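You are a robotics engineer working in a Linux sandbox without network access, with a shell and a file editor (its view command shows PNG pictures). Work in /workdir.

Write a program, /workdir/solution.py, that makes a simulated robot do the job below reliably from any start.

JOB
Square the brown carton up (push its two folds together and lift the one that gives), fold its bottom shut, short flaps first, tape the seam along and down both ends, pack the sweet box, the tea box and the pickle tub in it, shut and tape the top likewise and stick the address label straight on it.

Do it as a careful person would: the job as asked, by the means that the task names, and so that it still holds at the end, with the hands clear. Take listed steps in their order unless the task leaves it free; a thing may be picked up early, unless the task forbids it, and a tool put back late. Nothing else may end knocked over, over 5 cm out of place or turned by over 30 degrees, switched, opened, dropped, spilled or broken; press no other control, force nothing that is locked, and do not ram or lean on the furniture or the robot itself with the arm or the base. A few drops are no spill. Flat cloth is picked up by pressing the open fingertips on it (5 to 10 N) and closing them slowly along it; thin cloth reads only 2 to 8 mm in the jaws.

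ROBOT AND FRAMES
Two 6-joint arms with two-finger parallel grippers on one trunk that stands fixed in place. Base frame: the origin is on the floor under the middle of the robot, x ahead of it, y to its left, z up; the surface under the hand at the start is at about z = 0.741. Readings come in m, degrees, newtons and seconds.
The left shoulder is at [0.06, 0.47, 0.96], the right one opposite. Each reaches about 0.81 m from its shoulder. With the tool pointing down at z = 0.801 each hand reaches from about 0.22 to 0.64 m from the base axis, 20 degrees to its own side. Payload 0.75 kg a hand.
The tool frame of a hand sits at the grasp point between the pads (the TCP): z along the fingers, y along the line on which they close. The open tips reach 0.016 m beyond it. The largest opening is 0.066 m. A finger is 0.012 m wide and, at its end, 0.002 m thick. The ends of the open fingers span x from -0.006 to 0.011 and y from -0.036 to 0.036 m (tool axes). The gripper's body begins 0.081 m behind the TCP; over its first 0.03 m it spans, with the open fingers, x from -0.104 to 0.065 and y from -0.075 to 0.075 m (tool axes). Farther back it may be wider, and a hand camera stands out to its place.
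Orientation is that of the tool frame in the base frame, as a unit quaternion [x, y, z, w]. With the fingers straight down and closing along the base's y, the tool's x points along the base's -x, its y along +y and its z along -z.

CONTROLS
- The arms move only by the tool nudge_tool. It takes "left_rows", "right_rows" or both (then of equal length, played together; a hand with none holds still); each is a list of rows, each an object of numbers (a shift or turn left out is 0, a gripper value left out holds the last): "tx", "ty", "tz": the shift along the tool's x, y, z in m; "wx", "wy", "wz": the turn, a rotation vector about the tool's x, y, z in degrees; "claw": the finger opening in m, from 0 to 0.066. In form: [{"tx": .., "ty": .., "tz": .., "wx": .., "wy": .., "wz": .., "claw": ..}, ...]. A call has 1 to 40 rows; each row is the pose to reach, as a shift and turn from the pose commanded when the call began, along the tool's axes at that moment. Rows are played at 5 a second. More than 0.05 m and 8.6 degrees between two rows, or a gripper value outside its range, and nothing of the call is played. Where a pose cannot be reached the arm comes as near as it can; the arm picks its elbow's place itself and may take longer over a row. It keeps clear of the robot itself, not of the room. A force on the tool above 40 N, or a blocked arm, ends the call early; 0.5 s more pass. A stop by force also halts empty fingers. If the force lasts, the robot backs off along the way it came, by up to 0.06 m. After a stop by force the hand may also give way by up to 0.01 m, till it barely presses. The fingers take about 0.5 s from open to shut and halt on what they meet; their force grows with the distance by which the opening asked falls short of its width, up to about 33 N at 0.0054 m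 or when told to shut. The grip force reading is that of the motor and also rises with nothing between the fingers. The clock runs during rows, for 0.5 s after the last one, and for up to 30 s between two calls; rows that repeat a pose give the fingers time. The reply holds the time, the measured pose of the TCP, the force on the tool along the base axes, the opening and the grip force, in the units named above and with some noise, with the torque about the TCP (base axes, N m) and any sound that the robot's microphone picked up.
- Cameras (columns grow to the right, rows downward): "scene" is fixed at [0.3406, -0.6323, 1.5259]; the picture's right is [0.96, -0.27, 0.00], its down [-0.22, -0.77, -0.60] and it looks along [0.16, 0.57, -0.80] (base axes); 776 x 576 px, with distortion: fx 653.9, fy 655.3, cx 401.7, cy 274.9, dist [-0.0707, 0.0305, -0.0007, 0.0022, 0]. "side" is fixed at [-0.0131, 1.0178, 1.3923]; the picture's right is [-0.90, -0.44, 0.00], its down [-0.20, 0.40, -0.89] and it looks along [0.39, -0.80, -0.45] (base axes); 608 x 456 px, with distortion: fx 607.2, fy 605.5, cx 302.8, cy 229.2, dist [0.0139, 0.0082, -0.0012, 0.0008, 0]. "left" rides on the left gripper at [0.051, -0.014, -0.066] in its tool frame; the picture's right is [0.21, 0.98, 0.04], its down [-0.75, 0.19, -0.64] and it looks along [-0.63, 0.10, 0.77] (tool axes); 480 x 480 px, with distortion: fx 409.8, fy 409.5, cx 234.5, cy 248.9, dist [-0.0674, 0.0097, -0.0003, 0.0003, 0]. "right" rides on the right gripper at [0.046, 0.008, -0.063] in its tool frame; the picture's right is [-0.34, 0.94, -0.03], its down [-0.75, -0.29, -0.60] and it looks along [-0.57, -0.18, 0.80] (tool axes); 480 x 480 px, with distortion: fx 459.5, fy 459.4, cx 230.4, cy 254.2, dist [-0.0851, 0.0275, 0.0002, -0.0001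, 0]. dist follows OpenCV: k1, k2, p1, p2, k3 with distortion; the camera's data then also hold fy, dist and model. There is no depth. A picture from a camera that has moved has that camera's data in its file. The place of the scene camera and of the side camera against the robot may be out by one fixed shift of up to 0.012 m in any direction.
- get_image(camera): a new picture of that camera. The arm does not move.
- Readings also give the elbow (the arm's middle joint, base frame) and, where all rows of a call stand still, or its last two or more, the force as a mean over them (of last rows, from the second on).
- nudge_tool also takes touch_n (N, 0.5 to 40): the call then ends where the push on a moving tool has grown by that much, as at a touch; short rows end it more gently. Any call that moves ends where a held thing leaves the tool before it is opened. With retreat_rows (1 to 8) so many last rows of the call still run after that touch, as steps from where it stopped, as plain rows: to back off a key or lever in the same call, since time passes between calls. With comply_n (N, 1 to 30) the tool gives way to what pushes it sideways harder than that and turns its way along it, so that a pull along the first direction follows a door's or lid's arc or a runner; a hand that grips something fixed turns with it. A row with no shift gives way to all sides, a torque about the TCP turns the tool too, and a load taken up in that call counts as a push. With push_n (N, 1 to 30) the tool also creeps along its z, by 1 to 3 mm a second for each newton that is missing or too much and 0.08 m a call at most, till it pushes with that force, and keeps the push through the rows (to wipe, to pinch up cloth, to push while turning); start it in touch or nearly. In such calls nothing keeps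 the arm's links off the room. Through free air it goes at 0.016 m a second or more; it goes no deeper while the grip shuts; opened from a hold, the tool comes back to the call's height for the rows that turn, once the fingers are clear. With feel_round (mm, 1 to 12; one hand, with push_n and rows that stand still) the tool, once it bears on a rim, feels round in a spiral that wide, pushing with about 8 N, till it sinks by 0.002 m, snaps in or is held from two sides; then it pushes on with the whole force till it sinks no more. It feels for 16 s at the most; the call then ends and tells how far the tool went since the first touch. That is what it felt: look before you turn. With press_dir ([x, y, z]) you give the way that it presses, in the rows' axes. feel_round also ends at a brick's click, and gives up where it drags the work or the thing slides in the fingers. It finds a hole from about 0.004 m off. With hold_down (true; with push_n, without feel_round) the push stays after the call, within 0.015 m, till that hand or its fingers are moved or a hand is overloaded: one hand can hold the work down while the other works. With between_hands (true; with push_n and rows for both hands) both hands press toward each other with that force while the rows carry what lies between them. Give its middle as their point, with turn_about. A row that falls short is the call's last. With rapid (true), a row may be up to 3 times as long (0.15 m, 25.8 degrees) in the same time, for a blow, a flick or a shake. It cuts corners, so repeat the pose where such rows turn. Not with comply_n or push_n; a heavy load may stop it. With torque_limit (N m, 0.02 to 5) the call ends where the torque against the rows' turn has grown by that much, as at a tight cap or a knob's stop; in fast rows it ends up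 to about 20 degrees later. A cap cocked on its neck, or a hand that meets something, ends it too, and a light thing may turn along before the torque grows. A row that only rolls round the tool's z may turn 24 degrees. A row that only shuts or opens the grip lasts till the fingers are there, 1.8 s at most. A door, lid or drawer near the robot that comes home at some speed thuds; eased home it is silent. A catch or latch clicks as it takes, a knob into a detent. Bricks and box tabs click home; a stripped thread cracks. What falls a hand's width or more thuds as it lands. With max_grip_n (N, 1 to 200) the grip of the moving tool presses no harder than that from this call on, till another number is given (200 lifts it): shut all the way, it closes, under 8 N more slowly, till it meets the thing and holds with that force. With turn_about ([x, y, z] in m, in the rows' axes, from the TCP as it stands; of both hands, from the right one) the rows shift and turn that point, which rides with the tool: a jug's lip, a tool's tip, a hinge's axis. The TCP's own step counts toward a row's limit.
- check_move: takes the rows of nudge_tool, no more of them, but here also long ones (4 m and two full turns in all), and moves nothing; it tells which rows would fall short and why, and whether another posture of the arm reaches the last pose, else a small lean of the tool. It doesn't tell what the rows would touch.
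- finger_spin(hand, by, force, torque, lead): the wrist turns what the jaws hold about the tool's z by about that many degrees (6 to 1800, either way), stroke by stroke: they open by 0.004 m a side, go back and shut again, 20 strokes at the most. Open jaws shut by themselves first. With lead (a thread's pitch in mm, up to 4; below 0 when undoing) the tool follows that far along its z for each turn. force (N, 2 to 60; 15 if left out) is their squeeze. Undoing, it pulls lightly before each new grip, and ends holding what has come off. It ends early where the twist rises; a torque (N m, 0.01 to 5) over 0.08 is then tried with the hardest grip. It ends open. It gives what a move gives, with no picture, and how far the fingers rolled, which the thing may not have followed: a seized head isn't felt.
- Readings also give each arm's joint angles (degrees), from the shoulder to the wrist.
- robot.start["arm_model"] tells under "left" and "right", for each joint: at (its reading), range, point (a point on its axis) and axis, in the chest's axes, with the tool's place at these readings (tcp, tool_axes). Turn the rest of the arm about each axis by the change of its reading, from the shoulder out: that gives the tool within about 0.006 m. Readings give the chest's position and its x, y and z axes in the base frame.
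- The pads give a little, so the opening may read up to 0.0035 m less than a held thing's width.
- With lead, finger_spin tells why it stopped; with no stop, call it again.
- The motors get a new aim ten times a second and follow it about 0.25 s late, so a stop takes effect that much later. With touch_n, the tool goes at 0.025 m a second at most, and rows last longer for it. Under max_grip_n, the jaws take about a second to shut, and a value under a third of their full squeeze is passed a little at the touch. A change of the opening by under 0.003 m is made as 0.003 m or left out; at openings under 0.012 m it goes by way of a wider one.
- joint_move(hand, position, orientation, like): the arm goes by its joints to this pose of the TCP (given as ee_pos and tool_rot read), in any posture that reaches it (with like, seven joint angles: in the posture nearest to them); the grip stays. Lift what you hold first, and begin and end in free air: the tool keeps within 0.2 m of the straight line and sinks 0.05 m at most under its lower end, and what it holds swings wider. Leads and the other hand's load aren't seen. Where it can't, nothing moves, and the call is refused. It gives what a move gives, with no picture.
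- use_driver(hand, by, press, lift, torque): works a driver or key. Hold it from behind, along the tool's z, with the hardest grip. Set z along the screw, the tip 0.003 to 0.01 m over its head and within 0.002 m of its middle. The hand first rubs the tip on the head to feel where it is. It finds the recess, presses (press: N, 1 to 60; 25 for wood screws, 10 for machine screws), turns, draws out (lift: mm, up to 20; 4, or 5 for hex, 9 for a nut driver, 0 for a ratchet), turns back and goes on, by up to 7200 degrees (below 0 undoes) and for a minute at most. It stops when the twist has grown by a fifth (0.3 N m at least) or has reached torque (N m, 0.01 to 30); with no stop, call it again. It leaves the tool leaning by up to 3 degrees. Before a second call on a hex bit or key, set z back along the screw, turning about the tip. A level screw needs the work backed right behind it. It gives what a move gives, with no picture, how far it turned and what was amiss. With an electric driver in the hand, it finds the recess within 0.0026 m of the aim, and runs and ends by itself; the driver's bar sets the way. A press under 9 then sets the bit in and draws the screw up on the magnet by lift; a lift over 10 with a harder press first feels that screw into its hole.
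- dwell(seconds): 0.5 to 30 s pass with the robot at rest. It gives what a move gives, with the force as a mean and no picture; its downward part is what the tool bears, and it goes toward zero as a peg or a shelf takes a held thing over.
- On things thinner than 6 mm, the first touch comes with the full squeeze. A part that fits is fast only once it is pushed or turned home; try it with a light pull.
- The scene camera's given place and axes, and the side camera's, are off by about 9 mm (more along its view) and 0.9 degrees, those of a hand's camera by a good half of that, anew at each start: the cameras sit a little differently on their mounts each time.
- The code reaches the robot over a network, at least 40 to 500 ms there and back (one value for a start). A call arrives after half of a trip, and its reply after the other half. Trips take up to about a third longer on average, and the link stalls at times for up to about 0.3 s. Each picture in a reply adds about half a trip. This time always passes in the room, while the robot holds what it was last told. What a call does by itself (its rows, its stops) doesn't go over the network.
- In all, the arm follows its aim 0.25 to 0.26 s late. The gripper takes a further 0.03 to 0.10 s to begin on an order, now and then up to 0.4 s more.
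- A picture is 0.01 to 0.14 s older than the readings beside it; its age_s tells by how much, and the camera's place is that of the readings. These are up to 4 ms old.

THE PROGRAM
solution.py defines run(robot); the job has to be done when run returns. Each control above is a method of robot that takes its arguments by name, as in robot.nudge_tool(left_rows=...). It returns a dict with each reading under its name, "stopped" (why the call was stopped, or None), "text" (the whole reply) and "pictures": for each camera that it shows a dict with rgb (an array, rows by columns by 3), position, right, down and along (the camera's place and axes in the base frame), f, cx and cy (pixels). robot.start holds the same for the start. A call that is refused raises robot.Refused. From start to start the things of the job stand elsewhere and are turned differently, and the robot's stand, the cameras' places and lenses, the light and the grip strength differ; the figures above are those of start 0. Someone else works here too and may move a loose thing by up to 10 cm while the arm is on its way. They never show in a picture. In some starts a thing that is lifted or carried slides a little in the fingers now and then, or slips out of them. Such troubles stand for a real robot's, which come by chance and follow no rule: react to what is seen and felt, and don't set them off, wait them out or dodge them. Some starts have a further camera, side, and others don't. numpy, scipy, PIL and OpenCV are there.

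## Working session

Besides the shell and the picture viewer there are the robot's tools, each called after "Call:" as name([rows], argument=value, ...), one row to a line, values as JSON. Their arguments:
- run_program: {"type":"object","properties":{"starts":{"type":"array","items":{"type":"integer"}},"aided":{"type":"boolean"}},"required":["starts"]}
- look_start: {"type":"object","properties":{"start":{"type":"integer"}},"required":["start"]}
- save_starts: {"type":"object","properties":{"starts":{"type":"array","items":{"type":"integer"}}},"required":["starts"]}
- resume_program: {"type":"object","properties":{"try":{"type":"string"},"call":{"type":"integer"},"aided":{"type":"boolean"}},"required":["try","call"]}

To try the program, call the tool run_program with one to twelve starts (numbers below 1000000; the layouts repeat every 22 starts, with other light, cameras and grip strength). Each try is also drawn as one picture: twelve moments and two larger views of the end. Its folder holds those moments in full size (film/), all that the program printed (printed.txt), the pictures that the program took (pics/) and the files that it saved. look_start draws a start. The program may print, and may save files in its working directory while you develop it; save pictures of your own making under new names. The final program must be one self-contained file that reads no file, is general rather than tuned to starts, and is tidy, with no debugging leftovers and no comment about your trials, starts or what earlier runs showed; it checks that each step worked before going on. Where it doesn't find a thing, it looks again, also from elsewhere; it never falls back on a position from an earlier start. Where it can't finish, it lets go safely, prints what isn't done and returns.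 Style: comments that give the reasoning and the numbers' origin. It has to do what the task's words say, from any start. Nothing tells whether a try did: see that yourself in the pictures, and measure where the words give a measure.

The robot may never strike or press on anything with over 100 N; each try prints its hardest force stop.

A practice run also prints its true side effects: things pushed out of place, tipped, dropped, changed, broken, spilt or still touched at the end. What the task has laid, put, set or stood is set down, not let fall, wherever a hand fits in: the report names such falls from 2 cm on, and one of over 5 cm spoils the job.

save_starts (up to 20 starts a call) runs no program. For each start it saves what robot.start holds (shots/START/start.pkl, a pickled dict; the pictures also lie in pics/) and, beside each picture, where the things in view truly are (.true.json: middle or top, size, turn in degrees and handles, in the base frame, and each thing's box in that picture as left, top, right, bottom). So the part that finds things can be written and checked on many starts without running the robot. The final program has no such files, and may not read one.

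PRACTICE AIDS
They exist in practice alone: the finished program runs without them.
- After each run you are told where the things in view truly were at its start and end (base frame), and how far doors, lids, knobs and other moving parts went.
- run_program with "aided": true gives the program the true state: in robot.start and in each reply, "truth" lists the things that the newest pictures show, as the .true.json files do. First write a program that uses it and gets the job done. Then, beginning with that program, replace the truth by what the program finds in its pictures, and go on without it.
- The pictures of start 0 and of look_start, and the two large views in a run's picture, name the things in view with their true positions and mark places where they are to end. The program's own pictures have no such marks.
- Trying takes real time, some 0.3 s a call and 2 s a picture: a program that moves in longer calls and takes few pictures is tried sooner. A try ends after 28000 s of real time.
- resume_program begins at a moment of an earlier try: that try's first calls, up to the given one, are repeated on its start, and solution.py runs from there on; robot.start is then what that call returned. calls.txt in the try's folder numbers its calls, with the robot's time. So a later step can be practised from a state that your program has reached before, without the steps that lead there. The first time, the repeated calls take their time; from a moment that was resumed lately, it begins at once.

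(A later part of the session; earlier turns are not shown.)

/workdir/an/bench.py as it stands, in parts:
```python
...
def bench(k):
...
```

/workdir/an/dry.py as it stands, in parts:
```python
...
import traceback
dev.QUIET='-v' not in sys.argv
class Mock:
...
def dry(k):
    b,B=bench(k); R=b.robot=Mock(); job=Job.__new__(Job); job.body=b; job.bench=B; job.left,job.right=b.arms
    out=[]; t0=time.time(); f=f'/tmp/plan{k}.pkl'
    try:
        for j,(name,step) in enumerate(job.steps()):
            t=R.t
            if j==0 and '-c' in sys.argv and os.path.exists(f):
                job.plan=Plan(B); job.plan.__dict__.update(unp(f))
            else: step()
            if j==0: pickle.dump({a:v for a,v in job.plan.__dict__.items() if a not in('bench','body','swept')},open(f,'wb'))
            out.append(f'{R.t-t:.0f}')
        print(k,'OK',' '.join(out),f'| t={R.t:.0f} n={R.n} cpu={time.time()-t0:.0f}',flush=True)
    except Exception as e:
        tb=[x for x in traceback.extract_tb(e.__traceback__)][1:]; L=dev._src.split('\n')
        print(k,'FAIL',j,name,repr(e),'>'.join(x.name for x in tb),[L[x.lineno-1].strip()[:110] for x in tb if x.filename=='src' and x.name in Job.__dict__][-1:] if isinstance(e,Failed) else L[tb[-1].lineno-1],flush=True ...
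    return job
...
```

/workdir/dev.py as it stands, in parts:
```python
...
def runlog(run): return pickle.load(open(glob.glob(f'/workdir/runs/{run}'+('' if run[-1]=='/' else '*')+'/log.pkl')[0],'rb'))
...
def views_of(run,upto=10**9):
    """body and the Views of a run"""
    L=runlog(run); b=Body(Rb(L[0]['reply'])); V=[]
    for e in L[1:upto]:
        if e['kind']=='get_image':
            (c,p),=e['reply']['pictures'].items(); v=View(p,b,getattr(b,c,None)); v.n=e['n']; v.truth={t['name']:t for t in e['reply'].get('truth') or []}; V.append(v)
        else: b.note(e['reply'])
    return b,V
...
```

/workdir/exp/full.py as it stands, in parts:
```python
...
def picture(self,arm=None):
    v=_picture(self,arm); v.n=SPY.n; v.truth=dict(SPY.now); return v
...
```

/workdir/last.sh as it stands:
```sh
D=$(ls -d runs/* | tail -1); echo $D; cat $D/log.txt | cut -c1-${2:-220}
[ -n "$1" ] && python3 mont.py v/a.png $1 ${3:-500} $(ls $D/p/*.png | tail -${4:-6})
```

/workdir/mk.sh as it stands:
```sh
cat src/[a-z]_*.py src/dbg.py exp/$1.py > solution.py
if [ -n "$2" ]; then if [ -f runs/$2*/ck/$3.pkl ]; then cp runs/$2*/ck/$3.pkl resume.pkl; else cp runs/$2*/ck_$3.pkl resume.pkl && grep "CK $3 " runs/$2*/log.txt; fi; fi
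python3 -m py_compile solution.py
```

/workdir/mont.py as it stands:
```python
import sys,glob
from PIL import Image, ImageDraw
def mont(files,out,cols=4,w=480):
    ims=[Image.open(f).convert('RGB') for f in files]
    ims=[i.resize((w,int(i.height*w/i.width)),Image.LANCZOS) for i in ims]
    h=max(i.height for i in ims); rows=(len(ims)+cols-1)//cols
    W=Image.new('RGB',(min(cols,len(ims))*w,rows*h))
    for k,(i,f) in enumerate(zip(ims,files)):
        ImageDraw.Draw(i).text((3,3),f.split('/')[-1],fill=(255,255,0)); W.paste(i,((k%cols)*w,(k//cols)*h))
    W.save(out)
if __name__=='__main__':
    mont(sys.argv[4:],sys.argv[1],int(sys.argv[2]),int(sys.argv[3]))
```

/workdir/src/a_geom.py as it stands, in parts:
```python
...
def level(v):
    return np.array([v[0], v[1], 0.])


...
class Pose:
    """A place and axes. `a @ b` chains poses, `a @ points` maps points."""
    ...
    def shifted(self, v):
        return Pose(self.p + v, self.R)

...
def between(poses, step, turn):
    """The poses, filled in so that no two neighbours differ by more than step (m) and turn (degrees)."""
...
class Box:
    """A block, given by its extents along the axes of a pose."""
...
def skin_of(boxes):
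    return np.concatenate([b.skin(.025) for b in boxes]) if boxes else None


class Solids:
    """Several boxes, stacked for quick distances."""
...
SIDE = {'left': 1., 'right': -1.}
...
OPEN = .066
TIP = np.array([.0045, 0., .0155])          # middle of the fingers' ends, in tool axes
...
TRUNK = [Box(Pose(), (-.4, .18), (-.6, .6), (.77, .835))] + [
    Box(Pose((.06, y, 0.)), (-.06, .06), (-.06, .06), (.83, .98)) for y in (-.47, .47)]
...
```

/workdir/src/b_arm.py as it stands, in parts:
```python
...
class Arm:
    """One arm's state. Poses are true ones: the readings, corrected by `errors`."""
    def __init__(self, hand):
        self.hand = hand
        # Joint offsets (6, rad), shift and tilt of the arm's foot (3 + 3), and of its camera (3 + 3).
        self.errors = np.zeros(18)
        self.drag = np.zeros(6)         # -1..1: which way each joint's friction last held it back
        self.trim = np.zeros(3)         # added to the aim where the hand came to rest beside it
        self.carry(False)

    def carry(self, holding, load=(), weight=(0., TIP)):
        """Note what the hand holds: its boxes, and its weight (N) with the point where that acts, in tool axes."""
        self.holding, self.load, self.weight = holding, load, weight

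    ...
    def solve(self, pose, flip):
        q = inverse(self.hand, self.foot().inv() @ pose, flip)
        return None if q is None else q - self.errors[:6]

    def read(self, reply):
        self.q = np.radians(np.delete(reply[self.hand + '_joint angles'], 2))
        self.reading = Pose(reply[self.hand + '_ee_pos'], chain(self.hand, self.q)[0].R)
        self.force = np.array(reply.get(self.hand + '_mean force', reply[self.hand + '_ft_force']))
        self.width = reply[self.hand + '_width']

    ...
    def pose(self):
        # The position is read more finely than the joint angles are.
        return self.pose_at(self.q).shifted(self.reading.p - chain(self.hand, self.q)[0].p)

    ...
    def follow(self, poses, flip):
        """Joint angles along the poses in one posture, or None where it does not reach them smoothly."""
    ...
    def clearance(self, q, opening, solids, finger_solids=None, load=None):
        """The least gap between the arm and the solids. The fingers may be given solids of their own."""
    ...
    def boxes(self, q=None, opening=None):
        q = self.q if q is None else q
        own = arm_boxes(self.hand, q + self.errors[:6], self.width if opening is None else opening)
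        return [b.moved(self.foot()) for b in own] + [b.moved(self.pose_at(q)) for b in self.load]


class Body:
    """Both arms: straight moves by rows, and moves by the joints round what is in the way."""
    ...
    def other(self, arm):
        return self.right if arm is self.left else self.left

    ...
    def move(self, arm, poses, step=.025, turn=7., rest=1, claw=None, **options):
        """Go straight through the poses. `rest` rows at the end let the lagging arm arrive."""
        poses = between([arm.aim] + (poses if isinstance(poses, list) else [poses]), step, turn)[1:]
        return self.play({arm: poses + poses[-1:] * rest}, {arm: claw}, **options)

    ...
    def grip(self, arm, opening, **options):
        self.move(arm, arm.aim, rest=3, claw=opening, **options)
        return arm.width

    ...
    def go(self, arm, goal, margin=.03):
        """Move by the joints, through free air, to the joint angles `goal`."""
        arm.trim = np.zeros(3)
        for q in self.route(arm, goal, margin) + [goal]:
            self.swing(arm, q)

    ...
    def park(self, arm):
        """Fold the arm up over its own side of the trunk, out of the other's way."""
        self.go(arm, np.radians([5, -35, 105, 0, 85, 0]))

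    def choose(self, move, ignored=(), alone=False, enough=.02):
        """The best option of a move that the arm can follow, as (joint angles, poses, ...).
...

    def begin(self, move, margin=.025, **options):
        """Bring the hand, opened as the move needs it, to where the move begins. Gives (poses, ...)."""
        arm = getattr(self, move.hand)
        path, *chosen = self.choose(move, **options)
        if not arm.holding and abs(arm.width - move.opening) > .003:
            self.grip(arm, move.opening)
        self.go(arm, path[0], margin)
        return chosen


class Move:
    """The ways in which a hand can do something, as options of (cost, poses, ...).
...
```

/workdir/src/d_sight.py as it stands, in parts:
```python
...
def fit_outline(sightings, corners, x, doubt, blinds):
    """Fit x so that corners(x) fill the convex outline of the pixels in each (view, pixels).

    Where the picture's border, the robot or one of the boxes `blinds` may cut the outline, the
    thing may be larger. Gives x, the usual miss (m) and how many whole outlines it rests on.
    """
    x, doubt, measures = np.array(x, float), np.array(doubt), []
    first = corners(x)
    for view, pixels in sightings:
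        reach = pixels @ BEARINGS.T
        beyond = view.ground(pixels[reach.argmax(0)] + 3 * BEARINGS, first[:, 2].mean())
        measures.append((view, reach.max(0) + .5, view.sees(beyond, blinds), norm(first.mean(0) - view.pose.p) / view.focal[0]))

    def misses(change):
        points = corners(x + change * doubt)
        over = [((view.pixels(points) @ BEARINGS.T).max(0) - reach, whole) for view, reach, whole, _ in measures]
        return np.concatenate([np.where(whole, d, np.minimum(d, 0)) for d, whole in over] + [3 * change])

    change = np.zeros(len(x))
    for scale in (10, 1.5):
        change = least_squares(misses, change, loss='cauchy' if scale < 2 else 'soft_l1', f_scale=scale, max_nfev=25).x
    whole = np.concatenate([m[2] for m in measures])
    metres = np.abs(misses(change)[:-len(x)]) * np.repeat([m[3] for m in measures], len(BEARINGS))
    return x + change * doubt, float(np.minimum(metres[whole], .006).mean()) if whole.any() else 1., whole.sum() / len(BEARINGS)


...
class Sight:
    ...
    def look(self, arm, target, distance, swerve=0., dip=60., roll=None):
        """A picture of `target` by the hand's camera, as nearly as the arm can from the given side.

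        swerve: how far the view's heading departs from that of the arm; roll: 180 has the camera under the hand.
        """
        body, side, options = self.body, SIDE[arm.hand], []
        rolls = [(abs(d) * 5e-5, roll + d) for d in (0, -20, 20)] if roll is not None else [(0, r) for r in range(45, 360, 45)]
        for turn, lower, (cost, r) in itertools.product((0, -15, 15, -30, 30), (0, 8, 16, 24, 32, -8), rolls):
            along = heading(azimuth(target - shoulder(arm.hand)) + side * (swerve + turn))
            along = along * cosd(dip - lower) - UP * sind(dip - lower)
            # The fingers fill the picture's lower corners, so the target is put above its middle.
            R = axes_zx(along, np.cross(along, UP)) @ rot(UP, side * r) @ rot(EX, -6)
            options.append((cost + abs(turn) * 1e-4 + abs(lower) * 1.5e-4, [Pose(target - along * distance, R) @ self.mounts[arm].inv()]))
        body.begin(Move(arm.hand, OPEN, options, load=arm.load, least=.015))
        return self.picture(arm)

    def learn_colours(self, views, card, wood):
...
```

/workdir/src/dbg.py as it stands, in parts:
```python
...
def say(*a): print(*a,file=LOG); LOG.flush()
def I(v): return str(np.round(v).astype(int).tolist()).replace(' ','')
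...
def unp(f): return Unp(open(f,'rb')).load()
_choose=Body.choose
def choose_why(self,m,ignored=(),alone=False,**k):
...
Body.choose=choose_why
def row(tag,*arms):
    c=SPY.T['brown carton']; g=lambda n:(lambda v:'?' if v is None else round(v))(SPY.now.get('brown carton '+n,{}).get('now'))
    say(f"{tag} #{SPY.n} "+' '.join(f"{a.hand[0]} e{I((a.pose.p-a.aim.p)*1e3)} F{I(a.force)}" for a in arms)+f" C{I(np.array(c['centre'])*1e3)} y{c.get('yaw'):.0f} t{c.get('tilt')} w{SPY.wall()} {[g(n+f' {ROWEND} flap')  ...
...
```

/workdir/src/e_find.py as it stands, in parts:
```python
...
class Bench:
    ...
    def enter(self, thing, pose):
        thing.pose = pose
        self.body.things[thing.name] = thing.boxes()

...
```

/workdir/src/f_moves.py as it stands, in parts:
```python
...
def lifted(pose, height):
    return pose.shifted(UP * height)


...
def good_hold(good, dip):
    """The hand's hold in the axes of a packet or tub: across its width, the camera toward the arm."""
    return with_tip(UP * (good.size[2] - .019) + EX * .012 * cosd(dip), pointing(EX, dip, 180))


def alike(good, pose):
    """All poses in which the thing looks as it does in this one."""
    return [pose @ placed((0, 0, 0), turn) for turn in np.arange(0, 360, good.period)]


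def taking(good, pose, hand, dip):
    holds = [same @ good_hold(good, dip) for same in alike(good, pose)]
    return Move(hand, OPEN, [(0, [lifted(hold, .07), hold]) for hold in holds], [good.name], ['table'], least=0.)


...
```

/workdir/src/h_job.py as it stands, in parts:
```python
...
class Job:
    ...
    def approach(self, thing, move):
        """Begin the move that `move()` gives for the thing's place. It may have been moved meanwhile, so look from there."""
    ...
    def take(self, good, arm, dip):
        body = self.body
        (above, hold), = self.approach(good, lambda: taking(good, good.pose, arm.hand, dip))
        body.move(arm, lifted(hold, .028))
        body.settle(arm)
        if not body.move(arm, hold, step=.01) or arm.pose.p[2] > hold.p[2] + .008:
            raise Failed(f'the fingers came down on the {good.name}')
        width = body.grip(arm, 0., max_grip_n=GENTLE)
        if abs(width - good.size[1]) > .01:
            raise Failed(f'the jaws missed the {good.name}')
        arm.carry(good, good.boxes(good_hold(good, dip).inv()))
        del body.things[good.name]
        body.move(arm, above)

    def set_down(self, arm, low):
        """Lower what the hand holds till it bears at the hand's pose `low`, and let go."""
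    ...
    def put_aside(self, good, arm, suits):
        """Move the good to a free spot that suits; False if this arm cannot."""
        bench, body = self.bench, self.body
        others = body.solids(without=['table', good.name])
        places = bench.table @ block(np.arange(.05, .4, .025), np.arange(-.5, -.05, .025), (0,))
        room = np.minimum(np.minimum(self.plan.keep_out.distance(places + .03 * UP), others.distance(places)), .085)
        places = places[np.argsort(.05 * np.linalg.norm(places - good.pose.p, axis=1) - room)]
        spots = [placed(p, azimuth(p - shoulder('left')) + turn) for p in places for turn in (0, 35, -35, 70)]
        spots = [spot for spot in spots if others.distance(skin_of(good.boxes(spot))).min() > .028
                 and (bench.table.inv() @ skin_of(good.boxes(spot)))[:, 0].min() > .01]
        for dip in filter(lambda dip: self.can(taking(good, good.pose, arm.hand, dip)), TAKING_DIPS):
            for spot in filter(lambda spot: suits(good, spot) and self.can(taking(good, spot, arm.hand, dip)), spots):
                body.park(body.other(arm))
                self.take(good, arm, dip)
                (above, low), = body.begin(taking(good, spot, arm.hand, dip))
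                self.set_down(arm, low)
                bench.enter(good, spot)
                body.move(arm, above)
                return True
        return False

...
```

View /workdir/v/a.png

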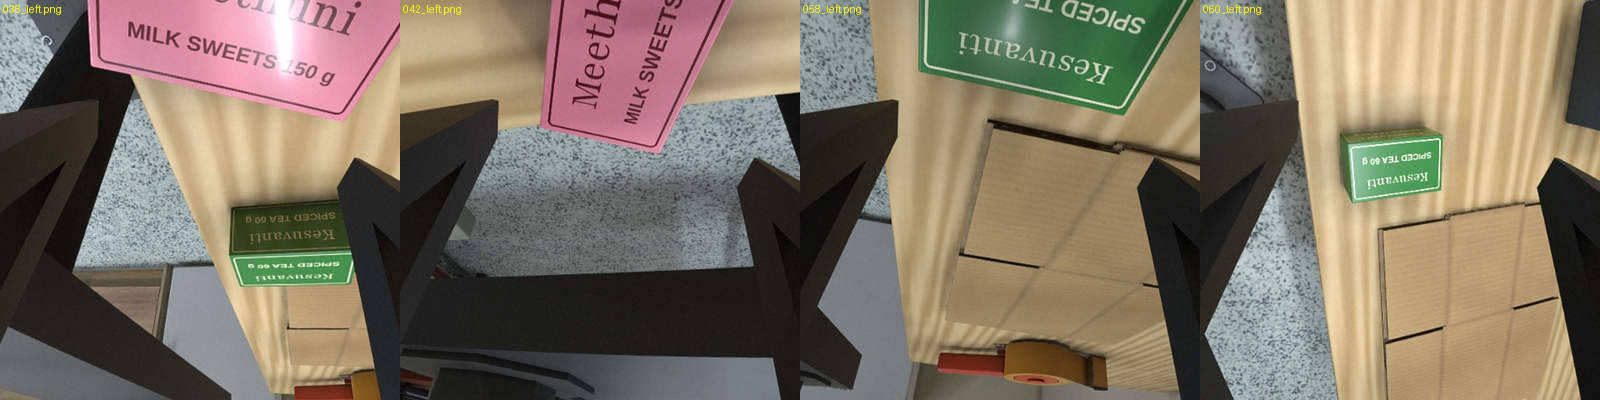

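```bash
cd /workdir && python3 - <<'EOF'
import re
def sub(f,a,b,n=1):
    s=open(f).read(); assert s.count(a)>=1,(f,a); open(f,'w').write(s.replace(a,b) if n==0 else s.replace(a,b,n))
open('ed.py','w').write('''def sub(f,a,b):
    f=[g for g in __import__('glob').glob('/workdir/src/'+f+'_*.py')][0] if len(f)==1 else f
    s=open(f).read(); assert s.count(a)==1,(f,s.count(a),a); open(f,'w').write(s.replace(a,b))
''')
from ed import sub
sub('d',"change = least_squares(misses, change, loss='cauchy' if scale < 2 else 'soft_l1', f_scale=scale, max_nfev=25).x",
"change = least_squares(misses, change, bounds=(-3, 3), loss='cauchy' if scale < 2 else 'soft_l1', f_scale=scale, max_nfev=25).x")
sub('f',"""    holds = [same @ good_hold(good, dip) for same in alike(good, pose)]
    return Move(hand, OPEN, [(0, [lifted(hold, .07), hold]) for hold in holds], [good.name], ['table'], least=0.)""",
'''    """The hand comes from a little way back, where its camera sees the whole thing."""
    holds = [same @ good_hold(good, dip) for same in alike(good, pose)]
    ways = [[lifted(hold, .07).shifted(.04 * level(hold.R[:, 0] - hold.R[:, 2])), lifted(hold, .03), hold] for hold in holds]
    return Move(hand, OPEN, [(0, way) for way in ways], [good.name], ['table'], least=0.)''')
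sub('h',"""(above, hold), = self.approach(good, lambda: taking(good, good.pose, arm.hand, dip))
        body.move(arm, lifted(hold, .028))""","""(above, over, hold), = self.approach(good, lambda: taking(good, good.pose, arm.hand, dip))
        body.move(arm, over)""")
sub('h',"""        del body.things[good.name]
        body.move(arm, above)""","""        del body.things[good.name]
        body.move(arm, [over, above])""")
sub('h',"""        arm.carry(good, good.boxes(""","""        good.size[:2] *= (width + .001) / good.size[1]
        arm.carry(good, good.boxes(""")
sub('h',"""                (above, low), = body.begin(taking(good, spot, arm.hand, dip))
                self.set_down(arm, low)
                bench.enter(good, spot)
                body.move(arm, above)""","""                (above, over, low), = body.begin(taking(good, spot, arm.hand, dip))
                body.move(arm, over)
                self.set_down(arm, low)
                bench.enter(good, spot)
                body.move(arm, [over, above])""")
EOF
cut -c1-260 /tmp/dry.txt | tail -12; ./py an/dry.py 1 2 4 6 7 9 -v -c | cut -c1-200
```

```text
1 FAIL 3 squaring it up NoRoom('the right arm finds no room for its move') square>begin>choose_why>choose ['way, hold = body.begin(raising(bench.carton, spot))']
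2 FAIL 3 squaring it up NoRoom('the right arm finds no room for its move') square>begin>choose_why>choose ['way, hold = body.begin(raising(bench.carton, spot))']
3 OK 0 48 58 69 14 88 94 46 31 28 30 30 15 91 90 58 | t=791 n=339 cpu=21
4 FAIL 6 taping the bottom NoRoom('the right arm finds no room for its move') tape>take_gun>approach>begin>choose_why>choose ['way, *rest = self.body.begin(move())']
5 OK 0 23 57 69 14 86 93 47 31 28 30 30 15 87 93 58 | t=761 n=322 cpu=16
6 FAIL 3 squaring it up NoRoom('the right arm finds no room for its move') square>begin>choose_why>choose ['way, hold = body.begin(raising(bench.carton, spot))']
7 FAIL 2 opening the carton NoRoom('the left arm finds no room for its move') open_carton>drag>begin>choose_why>choose ['ways = {arm: body.begin(dragging(flat, self.plan.flat, arm.hand))[0] for arm in body.arms}']
8 FAIL 0 finding the things Failed('there is no room on the table to open the carton') prepare>make>find ['self.planned = list(self.plan.make())']
9 FAIL 3 squaring it up NoRoom('the right arm finds no room for its move') square>begin>choose_why>choose ['way, hold = body.begin(raising(bench.carton, spot))']
10 FAIL 3 squaring it up Failed('an arm does not reach') square>move_both>play ['body.move_both({left: [pushing_wall(tube, *manner, gap) for tube in tubes],']
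11 FAIL 2 opening the carton NoRoom('the left arm finds no room for its move') open_carton>drag>begin>choose_why>choose ['ways = {arm: body.begin(dragging(flat, self.plan.flat, arm.hand))[0] for arm in body.arms}']
12 FAIL 10 packing the tea box NoRoom('the left arm finds no room for its move') <lambda>>pack>take>approach>begin>choose_why>choose ['way, *rest = self.body.begin(move())']
1 FAIL 3 squaring it up ValueError('all the input arrays must have same number of dimensions, but the array at index 0 has 2 dimension(s) and the array at index 1 has 1 dimension(s)') square>begin>cho
2 FAIL 3 squaring it up ValueError('all the input arrays must have same number of dimensions, but the array at index 0 has 2 dimension(s) and the array at index 1 has 1 dimension(s)') square>begin>cho
WHY left opt1 f1 reach 0/4 p=[412,76,843] q=None
WHY left opt1 f0 reach 0/4 p=[412,76,843] q=None
WHY left opt1 f1 reach 0/4 p=[572,55,847] q=None
WHY left opt1 f0 reach 0/4 p=[572,55,847] q=None
WHY left opt1 f1 reach 2/4 p=[615,35,807] q=None
WHY left opt1 f0 reach 2/4 p=[615,35,807] q=None
4 FAIL 1 making room ValueError('all the input arrays must have same number of dimensions, but the array at index 0 has 2 dimension(s) and the array at index 1 has 1 dimension(s)') clear><genexpr>>put
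6 FAIL 3 squaring it up ValueError('all the input arrays must have same number of dimensions, but the array at index 0 has 2 dimension(s) and the array at index 1 has 1 dimension(s)') square>begin>cho
WHY left opt1 f1 reach 0/4 p=[545,-81,845] q=None
WHY left opt1 f0 reach 0/4 p=[545,-81,845] q=None
WHY left opt1 f1 reach 0/4 p=[551,-80,845] q=None
WHY left opt1 f0 reach 0/4 p=[551,-80,845] q=None
WHY left opt1 f1 reach 0/4 p=[554,-79,844] q=None
WHY left opt1 f0 reach 0/4 p=[554,-79,844] q=None
WHY left opt1 f1 reach 0/4 p=[555,-79,842] q=None
WHY left opt1 f0 reach 0/4 p=[555,-79,842] q=None
7 FAIL 1 making room ValueError('all the input arrays must have same number of dimensions, but the array at index 0 has 2 dimension(s) and the array at index 1 has 1 dimension(s)') clear><genexpr>>put
9 FAIL 3 squaring it up ValueError('all the input arrays must have same number of dimensions, but the array at index 0 has 2 dimension(s) and the array at index 1 has 1 dimension(s)') square>begin>cho
```

```bash
cd /workdir && pkill -f an/dry.py; python3 - <<'EOF'
from ed import sub
s=open('src/dbg.py').read()
a=s.index('_choose=Body.choose'); b=s.index('def row(tag')
s=s[:a]+'''_begin=Body.begin
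def begin_why(self,m,*a,**k):
    try: return _begin(self,m,*a,**k)
    except NoRoom as e:
        import sys
        if not QUIET and sys._getframe(1).f_code.co_name!='look': say('WHY',e); why(self,m,k.get('alone'))
        raise
QUIET=False
def why(b,m,alone=False,ignored=()):
    out=[]; arm=getattr(b,m.hand); load=skin_of(m.load); far=Solids([Box(Pose(),(9,10),(9,10),(9,10))])
    S={n:Solids(v) for n,v in {**b.things,'trunk':TRUNK,**({} if alone else {'other':b.other(arm).boxes()})}.items() if n not in (*m.ignores,*ignored)}
    for j,o in enumerate(m.options):
        poses=between(o[1],.04,12.)
        for f in(0,1):
            path=arm.follow(poses,f)
            if path is None:
                n=next(n for n in range(len(poses)) if arm.follow(poses[max(n-1,0):n+1],f) is None); q=arm.solve(poses[n],f)
                out.append((-1+n/len(poses)*.5,f'opt{j} f{f} reach {n}/{len(poses)} p={I(poses[n].p*1e3)} q={None if q is None else I(np.degrees(q))}'))
            else:
                g,n,name=min((arm.clearance(q,m.opening,s,far if name in m.touches else s,load),n,name) for n,q in enumerate(path) for name,s in S.items())
                out.append((g,f'opt{j} f{f} gap {g:.3f} to {name} at {n}/{len(poses)} p={I(poses[n].p*1e3)}'))
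    for _,t in sorted(out)[::-1][:1]: say('WHY',arm.hand,t)
Body.begin=begin_why
'''+s[b:]
open('src/dbg.py','w').write(s)
sub('b',"""        self.carry(False)

    def carry""","""        self.idle = True                # it may be moved out of the other arm's way
        self.carry(False)

    def carry""")
sub('b',"""        self.go(arm, np.radians([5, -35, 105, 0, 85, 0]))
""","""        self.go(arm, np.radians([5, -35, 105, 0, 85, 0]))
        arm.idle = True
""")
sub('b',"""        path, *chosen = self.choose(move, **options)
        if not arm.holding and abs(arm.width - move.opening) > .003:
            self.grip(arm, move.opening)
        self.go(arm, path[0], margin)
        return chosen
""","""        other = self.other(arm)
        path, *chosen = self.choose(move, alone=alone or other.idle)
        if other.idle:
            passing = [*np.linspace(arm.q, path[0], 12), *path]
            if min(arm.clearance(q, OPEN, Solids(other.boxes()), load=skin_of(arm.load)) for q in passing) < .05:
                self.park(other)
        if not arm.holding and abs(arm.width - move.opening) > .003:
            self.grip(arm, move.opening)
        self.go(arm, path[0], margin)
        arm.idle = False
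        return chosen
""")
sub('b',"def begin(self, move, margin=.025, **options):","def begin(self, move, margin=.025, alone=False):")
sub('d',"""least=.015))
        return self.picture(arm)""","""least=.015))
        arm.idle = True
        return self.picture(arm)""")
sub('h',"""                body.park(body.other(arm))
""","")
sub('h',"""                body.move(arm, [over, above])
                return True""","""                body.move(arm, [over, above])
                arm.idle = True
                return True""")
s=open('an/dry.py').read().replace("dev.QUIET='-v' not in sys.argv","").replace("'>'.join(x.name for x in tb)","'>'.join(x.name for x in tb if x.name in Job.__dict__)"); open('an/dry.py','w').write(s)
EOF
sh mk.sh full 052 s1; (OMP_NUM_THREADS=1 nohup ./py an/dry.py $(seq 1 21) -c > /tmp/dry.txt 2>&1 &)
```

```text
== CK s1 #35 t=41.0
```

Call:
run_program(starts=[0], aided=true)

```text
start 0: the program ran to its end; ended at 166 s after 96 calls; force stops 0; side effects: none; picture: runs/053_start0/film.png
truly, at the start (base frame, m): brown carton middle [0.477, -0.1, 0.743], turned -93.0 degrees; sweet box middle [0.367, 0.255, 0.76], turned -28.0 degrees; brown carton inside top [0.432, -0.098, 0.82], turned -93.0 degrees; tea box middle [0.37, 0.083, 0.762], turned 177.0 degrees; pickle tub middle [0.48, 0.294, 0.761], turned -135.0 degrees; address label middle [0.605, 0.148, 0.816], turned -93.0 degrees; brown carton left bottom flap middle [0.394, -0.066, 0.75], turned to 0.0 degrees (shut 90.0, open 0.0); brown carton front bottom flap middle [0.388, -0.096, 0.743], turned to 0.0 degrees (shut 90.0, open 0.0); brown carton back bottom flap middle [0.38, -0.245, 0.752], turned to 0.0 degrees (shut 90.0, open 0.0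); brown carton left wall middle [0.478, -0.07, 0.75], turned to 2.0 degrees (shut 90.0, open 0.0); brown carton right bottom flap middle [0.383, -0.276, 0.746], turned to -0.0 degrees (shut 90.0, open 0.0); brown carton back wall middle [0.469, -0.25, 0.752], turned to 178.0 degrees (shut 90.0, open 0.0); brown carton right wall middle [0.467, -0.28, 0.746], turned to 2.0 degrees (shut 90.0, open 0.0); brown carton left top flap middle [0.563, -0.075, 0.75], turned to 0.0 degrees (shut 90.0, open 0.0); brown carton front top flap middle [0.566, -0.105, 0.743], turned to 0.0 degrees (shut 90.0, open 0.0); brown carton back top flap middle [0.558, -0.255, 0.752], turned to 0.0 degrees (shut 90.0, open 0.0)
truly, at the end (base frame, m): brown carton middle [0.436, -0.084, 0.743], turned -72.0 degrees; sweet box middle [0.608, 0.319, 0.76], turned 165.0 degrees; brown carton inside top [0.394, -0.098, 0.82], turned -72.0 degrees; tea box middle [0.383, 0.329, 0.762], turned -134.0 degrees; pickle tub middle [0.48, 0.294, 0.761], turned -135.0 degrees; address label middle [0.605, 0.148, 0.816], turned -93.0 degrees; brown carton left bottom flap middle [0.346, -0.082, 0.75], turned to -1.0 degrees (shut 90.0, open 0.0); brown carton left wall middle [0.427, -0.055, 0.75], turned to 2.0 degrees (shut 90.0, open 0.0); brown carton back bottom flap middle [0.399, -0.254, 0.752], turned to -0.0 degrees (shut 90.0, open 0.0); brown carton front bottom flap middle [0.352, -0.112, 0.744], turned to 0.8 degrees (shut 90.0, open 0.0); brown carton right bottom flap middle [0.413, -0.281, 0.746], turned to 0.4 degrees (shut 90.0, open 0.0); brown carton left top flap middle [0.508, -0.028, 0.75], turned to -0.8 degrees (shut 90.0, open 0.0); brown carton back wall middle [0.484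, -0.226, 0.752], turned to 178.0 degrees (shut 90.0, open 0.0); brown carton front top flap middle [0.521, -0.056, 0.744], turned to 0.8 degrees (shut 90.0, open 0.0); brown carton right wall middle [0.493, -0.255, 0.746], turned to 2.0 degrees (shut 90.0, open 0.0); brown carton back top flap middle [0.568, -0.198, 0.752], turned to 0.0 degrees (shut 90.0, open 0.0)
truly, parts that move: brown carton left bottom flap turns from 90 (shut) to 0 (open) degrees: 0 at the start, -1 to 0 on the way, -1 at the end; brown carton front bottom flap turns from 90 (shut) to 0 (open) degrees: 0 at the start, 0 to 0.8 on the way, 0.8 at the end; brown carton back bottom flap turns from 90 (shut) to 0 (open) degrees: 0 at the start, 0 to 0 on the way, -0 at the end; brown carton left wall turns from 90 (shut) to 0 (open) degrees: 2 at the start, 2 to 2 on the way, 2 at the end; brown carton right bottom flap turns from 90 (shut) to 0 (open) degrees: -0 at the start, -0 to 0.4 on the way, 0.4 at the end; brown carton back wall turns from 90 (shut) to 0 (open) degrees: 178 at the start, 178 to 178 on the way, 178 at the end; brown carton right wall turns from 90 (shut) to 0 (open) degrees: 2 at the start, 2 to 2 on the way, 2 at the end; brown carton left top flap turns from 90 (shut) to 0 (open) degrees: 0 at the start, -0.8 to 0 on the way, -0.8 at the end
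```

```bash
cd /workdir && sh last.sh; cut -c1-200 /tmp/dry.txt
```

```text
runs/053_start0
== CK s0 #0 t=0.0
-- finding the things
gauge [2,2,1] 0.0
bottom [431,-80,-25] bend [431,-60,-65] flat [471,-160,-72] top [431,-40,-25] fill [391,0,-3]
== CK s1 #35 t=40.6
-- making room
confirm #37 sweet box True ERR [-1,1] 0
confirm #52 tea box True ERR [1,1] 0
== CK s2 #64 t=112.6
-- opening the carton
track #75 v2 0s share 0.66 moved [-5,-4,-1] 3 corner 2 flaps [] | ERR [0,0,0] -0.1 true corner 2 tilt 0 flaps []
track #96 v3 1s share 0.71 moved [-8,7,1] -2 corner 2 flaps [] | ERR [0,-1,0] -0.1 true corner 2 tilt 0 flaps []
Traceback (most recent call last):
  File "solution.py", line 2192, in run
    try: main(job)
         ~~~~^^^^^
  File "solution.py", line 2298, in main
    job.k=k; checkpoint(job,f's{k}'); say('--',steps[k][0]); steps[k][1]()
                                                             ~~~~~~~~~~~^^
  File "solution.py", line 1894, in open_carton
    raise Failed('the carton did not give')
<run_path>.Failed: the carton did not give

real 150
1 OK 0 47 37 69 19 90 92 46 29 31 31 31 15 86 93 58 | t=773 n=330 cpu=5
WHY no free way for the right arm
WHY right opt23 f0 gap 0.033 to trunk at 0/18 p=[294,-367,804]
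2 FAIL 3 squaring it up NoRoom('no free way for the right arm') square ['way, hold = body.begin(raising(bench.carton, spot))']
3 OK 0 45 58 69 19 90 94 46 29 31 31 31 15 86 90 58 | t=792 n=339 cpu=6
WHY the right arm finds no room for its move
WHY right opt8 f0 gap -0.029 to trunk at 4/6 p=[284,-463,801]
4 FAIL 6 taping the bottom NoRoom('the right arm finds no room for its move') tape>take_gun>approach ['way, *rest = self.body.begin(move())']
5 OK 0 25 60 69 17 91 95 52 29 31 31 31 15 87 90 61 | t=782 n=330 cpu=5
6 OK 0 75 37 66 19 91 94 47 29 31 31 31 15 84 96 58 | t=803 n=345 cpu=6
WHY the left arm finds no room for its move
WHY left opt9 f0 gap -0.006 to pickle tub at 5/7 p=[369,-8,765]
7 FAIL 2 opening the carton NoRoom('the left arm finds no room for its move') open_carton>drag ['ways = {arm: body.begin(dragging(flat, self.plan.flat, arm.hand))[0] for arm in body.arms}']
8 FAIL 0 finding the things Failed('there is no room on the table to open the carton') prepare ['self.planned = list(self.plan.make())']
WHY the left arm finds no room for its move
WHY left opt1 f1 gap -0.002 to carton at 1/4 p=[490,146,827]
9 FAIL 10 packing the tea box NoRoom('the left arm finds no room for its move') pack>take>approach ['way, *rest = self.body.begin(move())']
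10 FAIL 3 squaring it up Failed('an arm does not reach') square ['body.move_both({left: [pushing_wall(tube, *manner, gap) for tube in tubes],']
WHY the left arm finds no room for its move
WHY left opt6 f0 gap -0.002 to sweet box at 9/11 p=[370,-10,766]
11 FAIL 2 opening the carton NoRoom('the left arm finds no room for its move') open_carton>drag ['ways = {arm: body.begin(dragging(flat, self.plan.flat, arm.hand))[0] for arm in body.arms}']
WHY the left arm finds no room for its move
WHY left opt1 f0 reach 1/4 p=[658,250,826] q=None
12 FAIL 10 packing the tea box NoRoom('the left arm finds no room for its move') pack>take>approach ['way, *rest = self.body.begin(move())']
13 OK 0 45 60 66 14 88 91 47 29 31 31 31 15 89 94 56 | t=788 n=336 cpu=5
14 OK 0 70 55 69 19 88 92 46 29 31 31 33 15 86 93 58 | t=814 n=352 cpu=6
15 OK 0 55 56 64 17 90 94 51 29 31 31 31 15 86 93 55 | t=797 n=341 cpu=5
16 OK 0 75 56 66 19 88 94 44 29 31 31 33 15 89 91 58 | t=819 n=353 cpu=8
17 OK 0 47 34 69 19 88 94 46 29 31 31 31 15 86 91 58 | t=770 n=328 cpu=6
18 OK 0 47 55 66 19 90 94 49 29 31 31 31 15 86 93 55 | t=792 n=339 cpu=5
19 OK 0 47 60 66 19 88 95 57 26 31 31 31 15 87 93 58 | t=804 n=343 cpu=7
20 FAIL 0 finding the things Failed('there is no room on the table to fill the carton') prepare ['self.planned = list(self.plan.make())']
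WHY the right arm finds no room for its move
WHY right opt7 f1 reach 1/6 p=[244,-504,835] q=None
21 FAIL 6 taping the bottom NoRoom('the right arm finds no room for its move') tape>take_gun>approach ['way, *rest = self.body.begin(move())']
```

```bash
cd /workdir && cat > an/calls.py <<'EOF'
"""./py an/calls.py RUN a b [top] : readings and truth of calls a..b"""
from dev import *
L=runlog(sys.argv[1]); a,b=map(int,sys.argv[2:4]); END_='top' if 'top' in sys.argv else 'bottom'; A={h:Arm(h) for h in SIDE}
for e in L:
    if a<=e['n']<=b and e['kind'] not in('start',):
        r=e['reply']; s=f"{e['n']} {e['kind'][:1]}"
        if e['kind']!='get_image':
            for j,h in enumerate(SIDE):
                if h+'_rows' in e['kw'] or e['kw'].get('hand')==h or 'both' in sys.argv:
                    A[h].errors=e['errors'][j]; A[h].read(r); s+=f" {h[0]}{len(e['kw'].get(h+'_rows',[]))} {I(A[h].pose@TIP*1e3)} F{I(A[h].force)} w{A[h].width*1e3:.0f}"
        else: s+=' '+e['kw']['camera']
        T={t['name']:t for t in r.get('truth') or []}; c=T.get('brown carton'); g=lambda n:(lambda v:'?' if v is None else round(v))(T.get('brown carton '+n,{}).get('now'))
        if c: s+=f" C{I(np.array(c['centre'])*1e3)} y{c['yaw']:.0f} t{c['tilt']} w{g('left wall')} "+str([g(n+f' {END_} flap') for n in('left','right','front','back')]).replace("'","").replace(' ','')
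        for n in sys.argv[4:]:
            for k,t in T.items():
                if n in k and 'carton' not in k: s+=f" {n}{I(np.array(t['centre'])*1e3)} y{t['yaw']:.0f} t{t['tilt']}"
        print(s,r.get('heard') or '',(r.get('stopped') or '')[:70])
EOF
./py an/calls.py 053 64 92; grep -n "def pop\|def open_\|def give" exp/*.py | tail -3
```

```text
64 n l6 [351,297,830] F[2,-1,-4] w66 C[477,-100,743] y-93 t0 w2 [0,0,0,0]  
65 n l4 [350,298,831] F[1,0,-2] w0 C[477,-100,743] y-93 t0 w2 [0,0,0,0]  
66 j l0 [479,-22,784] F[-7,8,1] w0 C[477,-100,743] y-93 t0 w2 [0,?,0,0]  
67 n r4 [325,-475,1079] F[1,0,-2] w0 C[477,-100,743] y-93 t0 w2 [0,?,0,0]  
68 j r0 [462,-332,785] F[-5,-1,2] w0 C[477,-100,743] y-93 t0 w2 [0,0,0,0]  
69 n l7 [480,-25,752] F[-4,5,16] w0 r7 [466,-332,753] F[-1,-2,24] w0 C[477,-100,745] y-93 t1 w2 [0,0,0,0]  
70 n l9 [412,-22,753] F[5,-8,10] w0 r9 [521,-309,753] F[-8,-4,18] w0 C[441,-93,745] y-70 t1 w2 [0,0,?,0]  
71 n l5 [425,-11,780] F[-1,1,-4] w0 r5 [520,-308,783] F[4,1,-4] w0 C[442,-92,743] y-69 t0 w2 [0,0,?,0]  
72 n r4 [521,-308,783] F[4,1,-3] w66 C[442,-92,743] y-69 t0 w2 [0,0,?,0]  
73 j r0 [347,-247,989] F[5,2,0] w66 C[442,-92,743] y-69 t0 w2 [0,0,0,0]  
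74 g right C[442,-92,743] y-69 t0 w2 [0,0,0,0]  
75 g scene C[442,-92,743] y-69 t0 w2 [0,0,0,0]  
76 j r0 [533,-345,787] F[-6,-2,2] w66 C[442,-92,743] y-69 t0 w2 [0,0,0,?]  
77 n l4 [425,-12,781] F[0,0,-3] w66 C[442,-92,743] y-69 t0 w2 [0,0,0,?]  
78 j l0 [446,11,798] F[6,-7,-3] w66 C[442,-92,743] y-69 t0 w2 [0,0,?,0]  
79 j l0 [399,12,781] F[4,-6,-2] w66 C[442,-92,743] y-69 t0 w2 [0,0,0,?]  
80 n l3 [400,12,751] F[-2,1,2] w66 r3 [537,-346,752] F[-1,-1,1] w66 C[442,-92,743] y-69 t0 w2 [0,0,0,?]  
81 n l2 [399,14,749] F[-2,2,3] w66 r2 [535,-346,749] F[3,1,1] w66 C[442,-92,743] y-69 t0 w2 [0,0,0,?]  
82 n l3 [398,14,744] F[-5,5,24] w66 r3 [534,-346,746] F[0,0,2] w66 C[442,-92,743] y-69 t0 w2 [0,0,0,0]  
83 n l5 [399,14,744] F[-8,10,23] w66 r5 [528,-335,743] F[7,0,-1] w66 C[441,-88,743] y-70 t0 w2 [0,0,?,0]  
84 n r5 [527,-332,744] F[9,-5,-1] w66 C[441,-85,743] y-70 t0 w2 [0,0,0,0]  
85 n r6 [526,-333,754] F[11,-12,-3] w66 C[441,-85,746] y-70 t1 w2 [0,0,0,0]  
86 n r8 [527,-331,774] F[10,-16,-2] w66 C[441,-85,752] y-70 t5 w2 [0,0,0,0]  
87 n r10 [528,-327,805] F[6,-18,-1] w66 C[441,-83,761] y-70 t10 w2 [0,0,0,0]  
88 n r12 [525,-318,846] F[5,-19,2] w66 C[441,-81,773] y-70 t16 w2 [0,0,0,0]  
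89 n r8 [524,-312,866] F[4,-19,4] w66 C[440,-80,779] y-70 t20 w2 [0,0,0,0]  
90 n l6 [398,16,744] F[-2,1,-1] w66 r6 [520,-310,863] F[-2,-4,3] w66 C[439,-79,778] y-70 t19 w2 [0,0,0,0]  
91 n l6 [392,30,801] F[4,-6,-3] w66 r6 [518,-314,908] F[1,1,-3] w66 C[436,-84,743] y-72 t0 w2 [-1,0,1,?]  
92 j l0 [387,-42,986] F[4,-6,-2] w66 C[436,-84,743] y-72 t0 w2 [-1,0,1,0]  
```

```bash
cd /workdir; grep -l "push_n" exp/*.py | tail -3
```

```text
exp/e7.py
exp/e9.py
```

```bash
cd /workdir && cat exp/e9.py | cut -c1-260; cat runs/013*/log.txt | cut -c1-200 | tail -22; D=runs/053_start0; ls $D/film | tr '\n' ' '
```

```text
def main(b):
    world0(b); L,R=b.arms; Z=.741
    c=true_carton(b,False); a,u=c.pose.R[:,0],c.pose.R[:,1]
    p=with_tip(c.pose@[.07,0,.009],pointing(-a,90,0)); q,_=b.choose(R,[(0,[p.shifted(UP*.04),p])],OPEN,b.solids(),b.solids(without=('table','carton')))
    b.go(R,q[0]); p=p.shifted(-UP*.006); b.move(R,p); show('press',R); SPY.carton(); b.move(R,p.shifted(-a*.03).turned(UP,-4,p.p),step=.01); show('drag',R); SPY.carton(); b.move(R,R.aim.shifted(UP*.04))
    c=true_carton(b,False); c.pose=c.pose.shifted(-a*.03*("mock" in os.getcwd())); a,u=unit(level(c.pose.R[:,0])),unit(level(c.pose.R[:,1]))
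    corner=lambda roll:np.array([.010 if roll==0 else -.001,0,.0155])
    opts=[]
    for dip in(68,62,74):
        for roll in(0,180):
            p=with_tip(c.edge(0)-a*.004+UP*.001,pointing(a,dip,roll),corner(roll)); opts.append((abs(dip-68)*.0005,[p.shifted(UP*.04),p]))
    ql,pl=b.choose(L,opts,OPEN,b.solids(),b.solids(without=('table','carton')))
    opts=[]
    def arc(r,el,dip,roll): return with_tip(c.edge(0)-a*.004+a*r*cosd(el)+UP*(.004+r*sind(el)),pointing(-a,dip,roll),corner(roll))
    for dip,roll in((55,180),(60,180),(62,0),(68,0),(73,0)):
            p=arc(.372,0,dip,roll); opts.append((abs(dip-64)*.0005,[p.shifted(UP*.04),p,arc(.35,0,dip,roll),arc(.345,8,dip,roll),arc(.345,15,dip,roll)],dip,roll))
    qr,pr,dip,roll=b.choose(R,opts,OPEN,b.solids(),b.solids(without=('table','carton'))); say(dip,roll)
    b.go(R,qr[0]); b.go(L,ql[0]); show('go',L,R)
    b.move_both({L:[pl[1].shifted(UP*.008)],R:[pr[1].shifted(UP*.004)]}); b.settle(L,R); show('set',L,R)
    b.move_both({L:[pl[1].shifted(-UP*.006)],R:[pr[1]]}); show('down',L,R)
    def rel(): 
        c=SPY.T['brown carton']; return I((R.pose@corner(roll)-c['centre'])@np.column_stack([a,u,UP])*1e3)
    b.move(R,pr[1].shifted(-a*.012),step=.006); show('touch '+rel(),R); SPY.carton()
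    for dz in(0,.01,.02,.03,.04,.02):
        b.move(R,R.aim.shifted(UP*dz),step=.005,rest=4,push_n=16,press_dir=(unit(L.pose.p-R.pose.p)@R.order.R).tolist()); show(f'{dz} '+rel(),L,R); SPY.carton()
        if SPY.wall()<3 and (R.pose.p-R.aim.p)@a<-.03: break
    b.move(R,R.aim.shifted(a*.05),step=.01); b.move(R,R.aim.shifted(a*.02+UP*.05),rest=3); R.take_stock(); SPY.carton('released')
    b.move(L,L.aim.shifted(UP*.06-a*.01)); c=true_carton(b); b.park(L)
    checkpoint(b,'popped')
 #11 C[487,-74,743] yaw -93.0 tilt 0 wall 2.0 botLRFB [0,0,0,?] top [0,0,0,?]
0 [254,3,3] #12 l e=[11,10,4] er=[0,0,1] F=[-7,8,8] w=0.0659
0 [254,3,3] #12 r e=[6,9,-2] er=[0,0,-1] F=[-5,-5,2] w=0.066
 #12 C[490,-63,744] yaw -94.0 tilt 1 wall 2.0 botLRFB [0,0,0,?] top [0,0,0,0]
0.01 [253,1,10] #13 l e=[17,19,4] er=[0,0,2] F=[-5,11,11] w=0.066
0.01 [253,1,10] #13 r e=[9,18,-3] er=[-1,0,-1] F=[-2,-10,-3] w=0.066
 #13 C[496,-55,746] yaw -94.0 tilt 1 wall 2.0 botLRFB [0,0,0,?] top [0,0,0,0]
0.02 [252,3,29] #14 l e=[20,21,4] er=[0,-1,2] F=[-4,11,10] w=0.066
0.02 [252,3,29] #14 r e=[14,22,-7] er=[-2,0,-2] F=[-2,-15,-3] w=0.066
 #14 C[499,-52,743] yaw -94.0 tilt 0 wall 11.0 botLRFB [0,0,0,?] top [0,0,0,0]
0.03 [243,6,62] #15 l e=[20,21,4] er=[0,-1,2] F=[-3,11,9] w=0.066
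0.03 [243,6,62] #15 r e=[18,31,-4] er=[-2,-1,-3] F=[-3,-16,1] w=0.066
 #15 C[500,-52,743] yaw -93.0 tilt 0 wall 23.9 botLRFB [0,0,0,?] top [0,0,0,0]
0.04 [212,7,107] #16 l e=[20,21,4] er=[0,-1,2] F=[-3,10,9] w=0.0659
0.04 [212,7,107] #16 r e=[21,61,2] er=[-1,-2,-2] F=[-3,-14,6] w=0.066
 #16 C[500,-53,744] yaw -93.0 tilt 0 wall 45.1 botLRFB [0,0,0,?] top [0,0,0,0]
0.02 [184,8,129] #17 l e=[20,21,4] er=[0,-1,2] F=[-3,11,9] w=0.0659
0.02 [184,8,129] #17 r e=[23,87,3] er=[0,-2,-2] F=[-3,-11,9] w=0.066
 #17 C[499,-54,744] yaw -93.0 tilt 0 wall 58.6 botLRFB [0,0,0,?] top [0,0,0,0]
released #19 C[500,-53,743] yaw -93.0 tilt 0 wall 17.0 botLRFB [0,0,0,0] top [0,?,0,?]
== CK popped #23 t=38.3
real 41
00_0s.png 01_5s.png 02_18s.png 03_31s.png 04_41s.png 05_82s.png 06_93s.png 07_113s.png 08_129s.png 09_139s.png 10_163s.png 11_166s.png 
```

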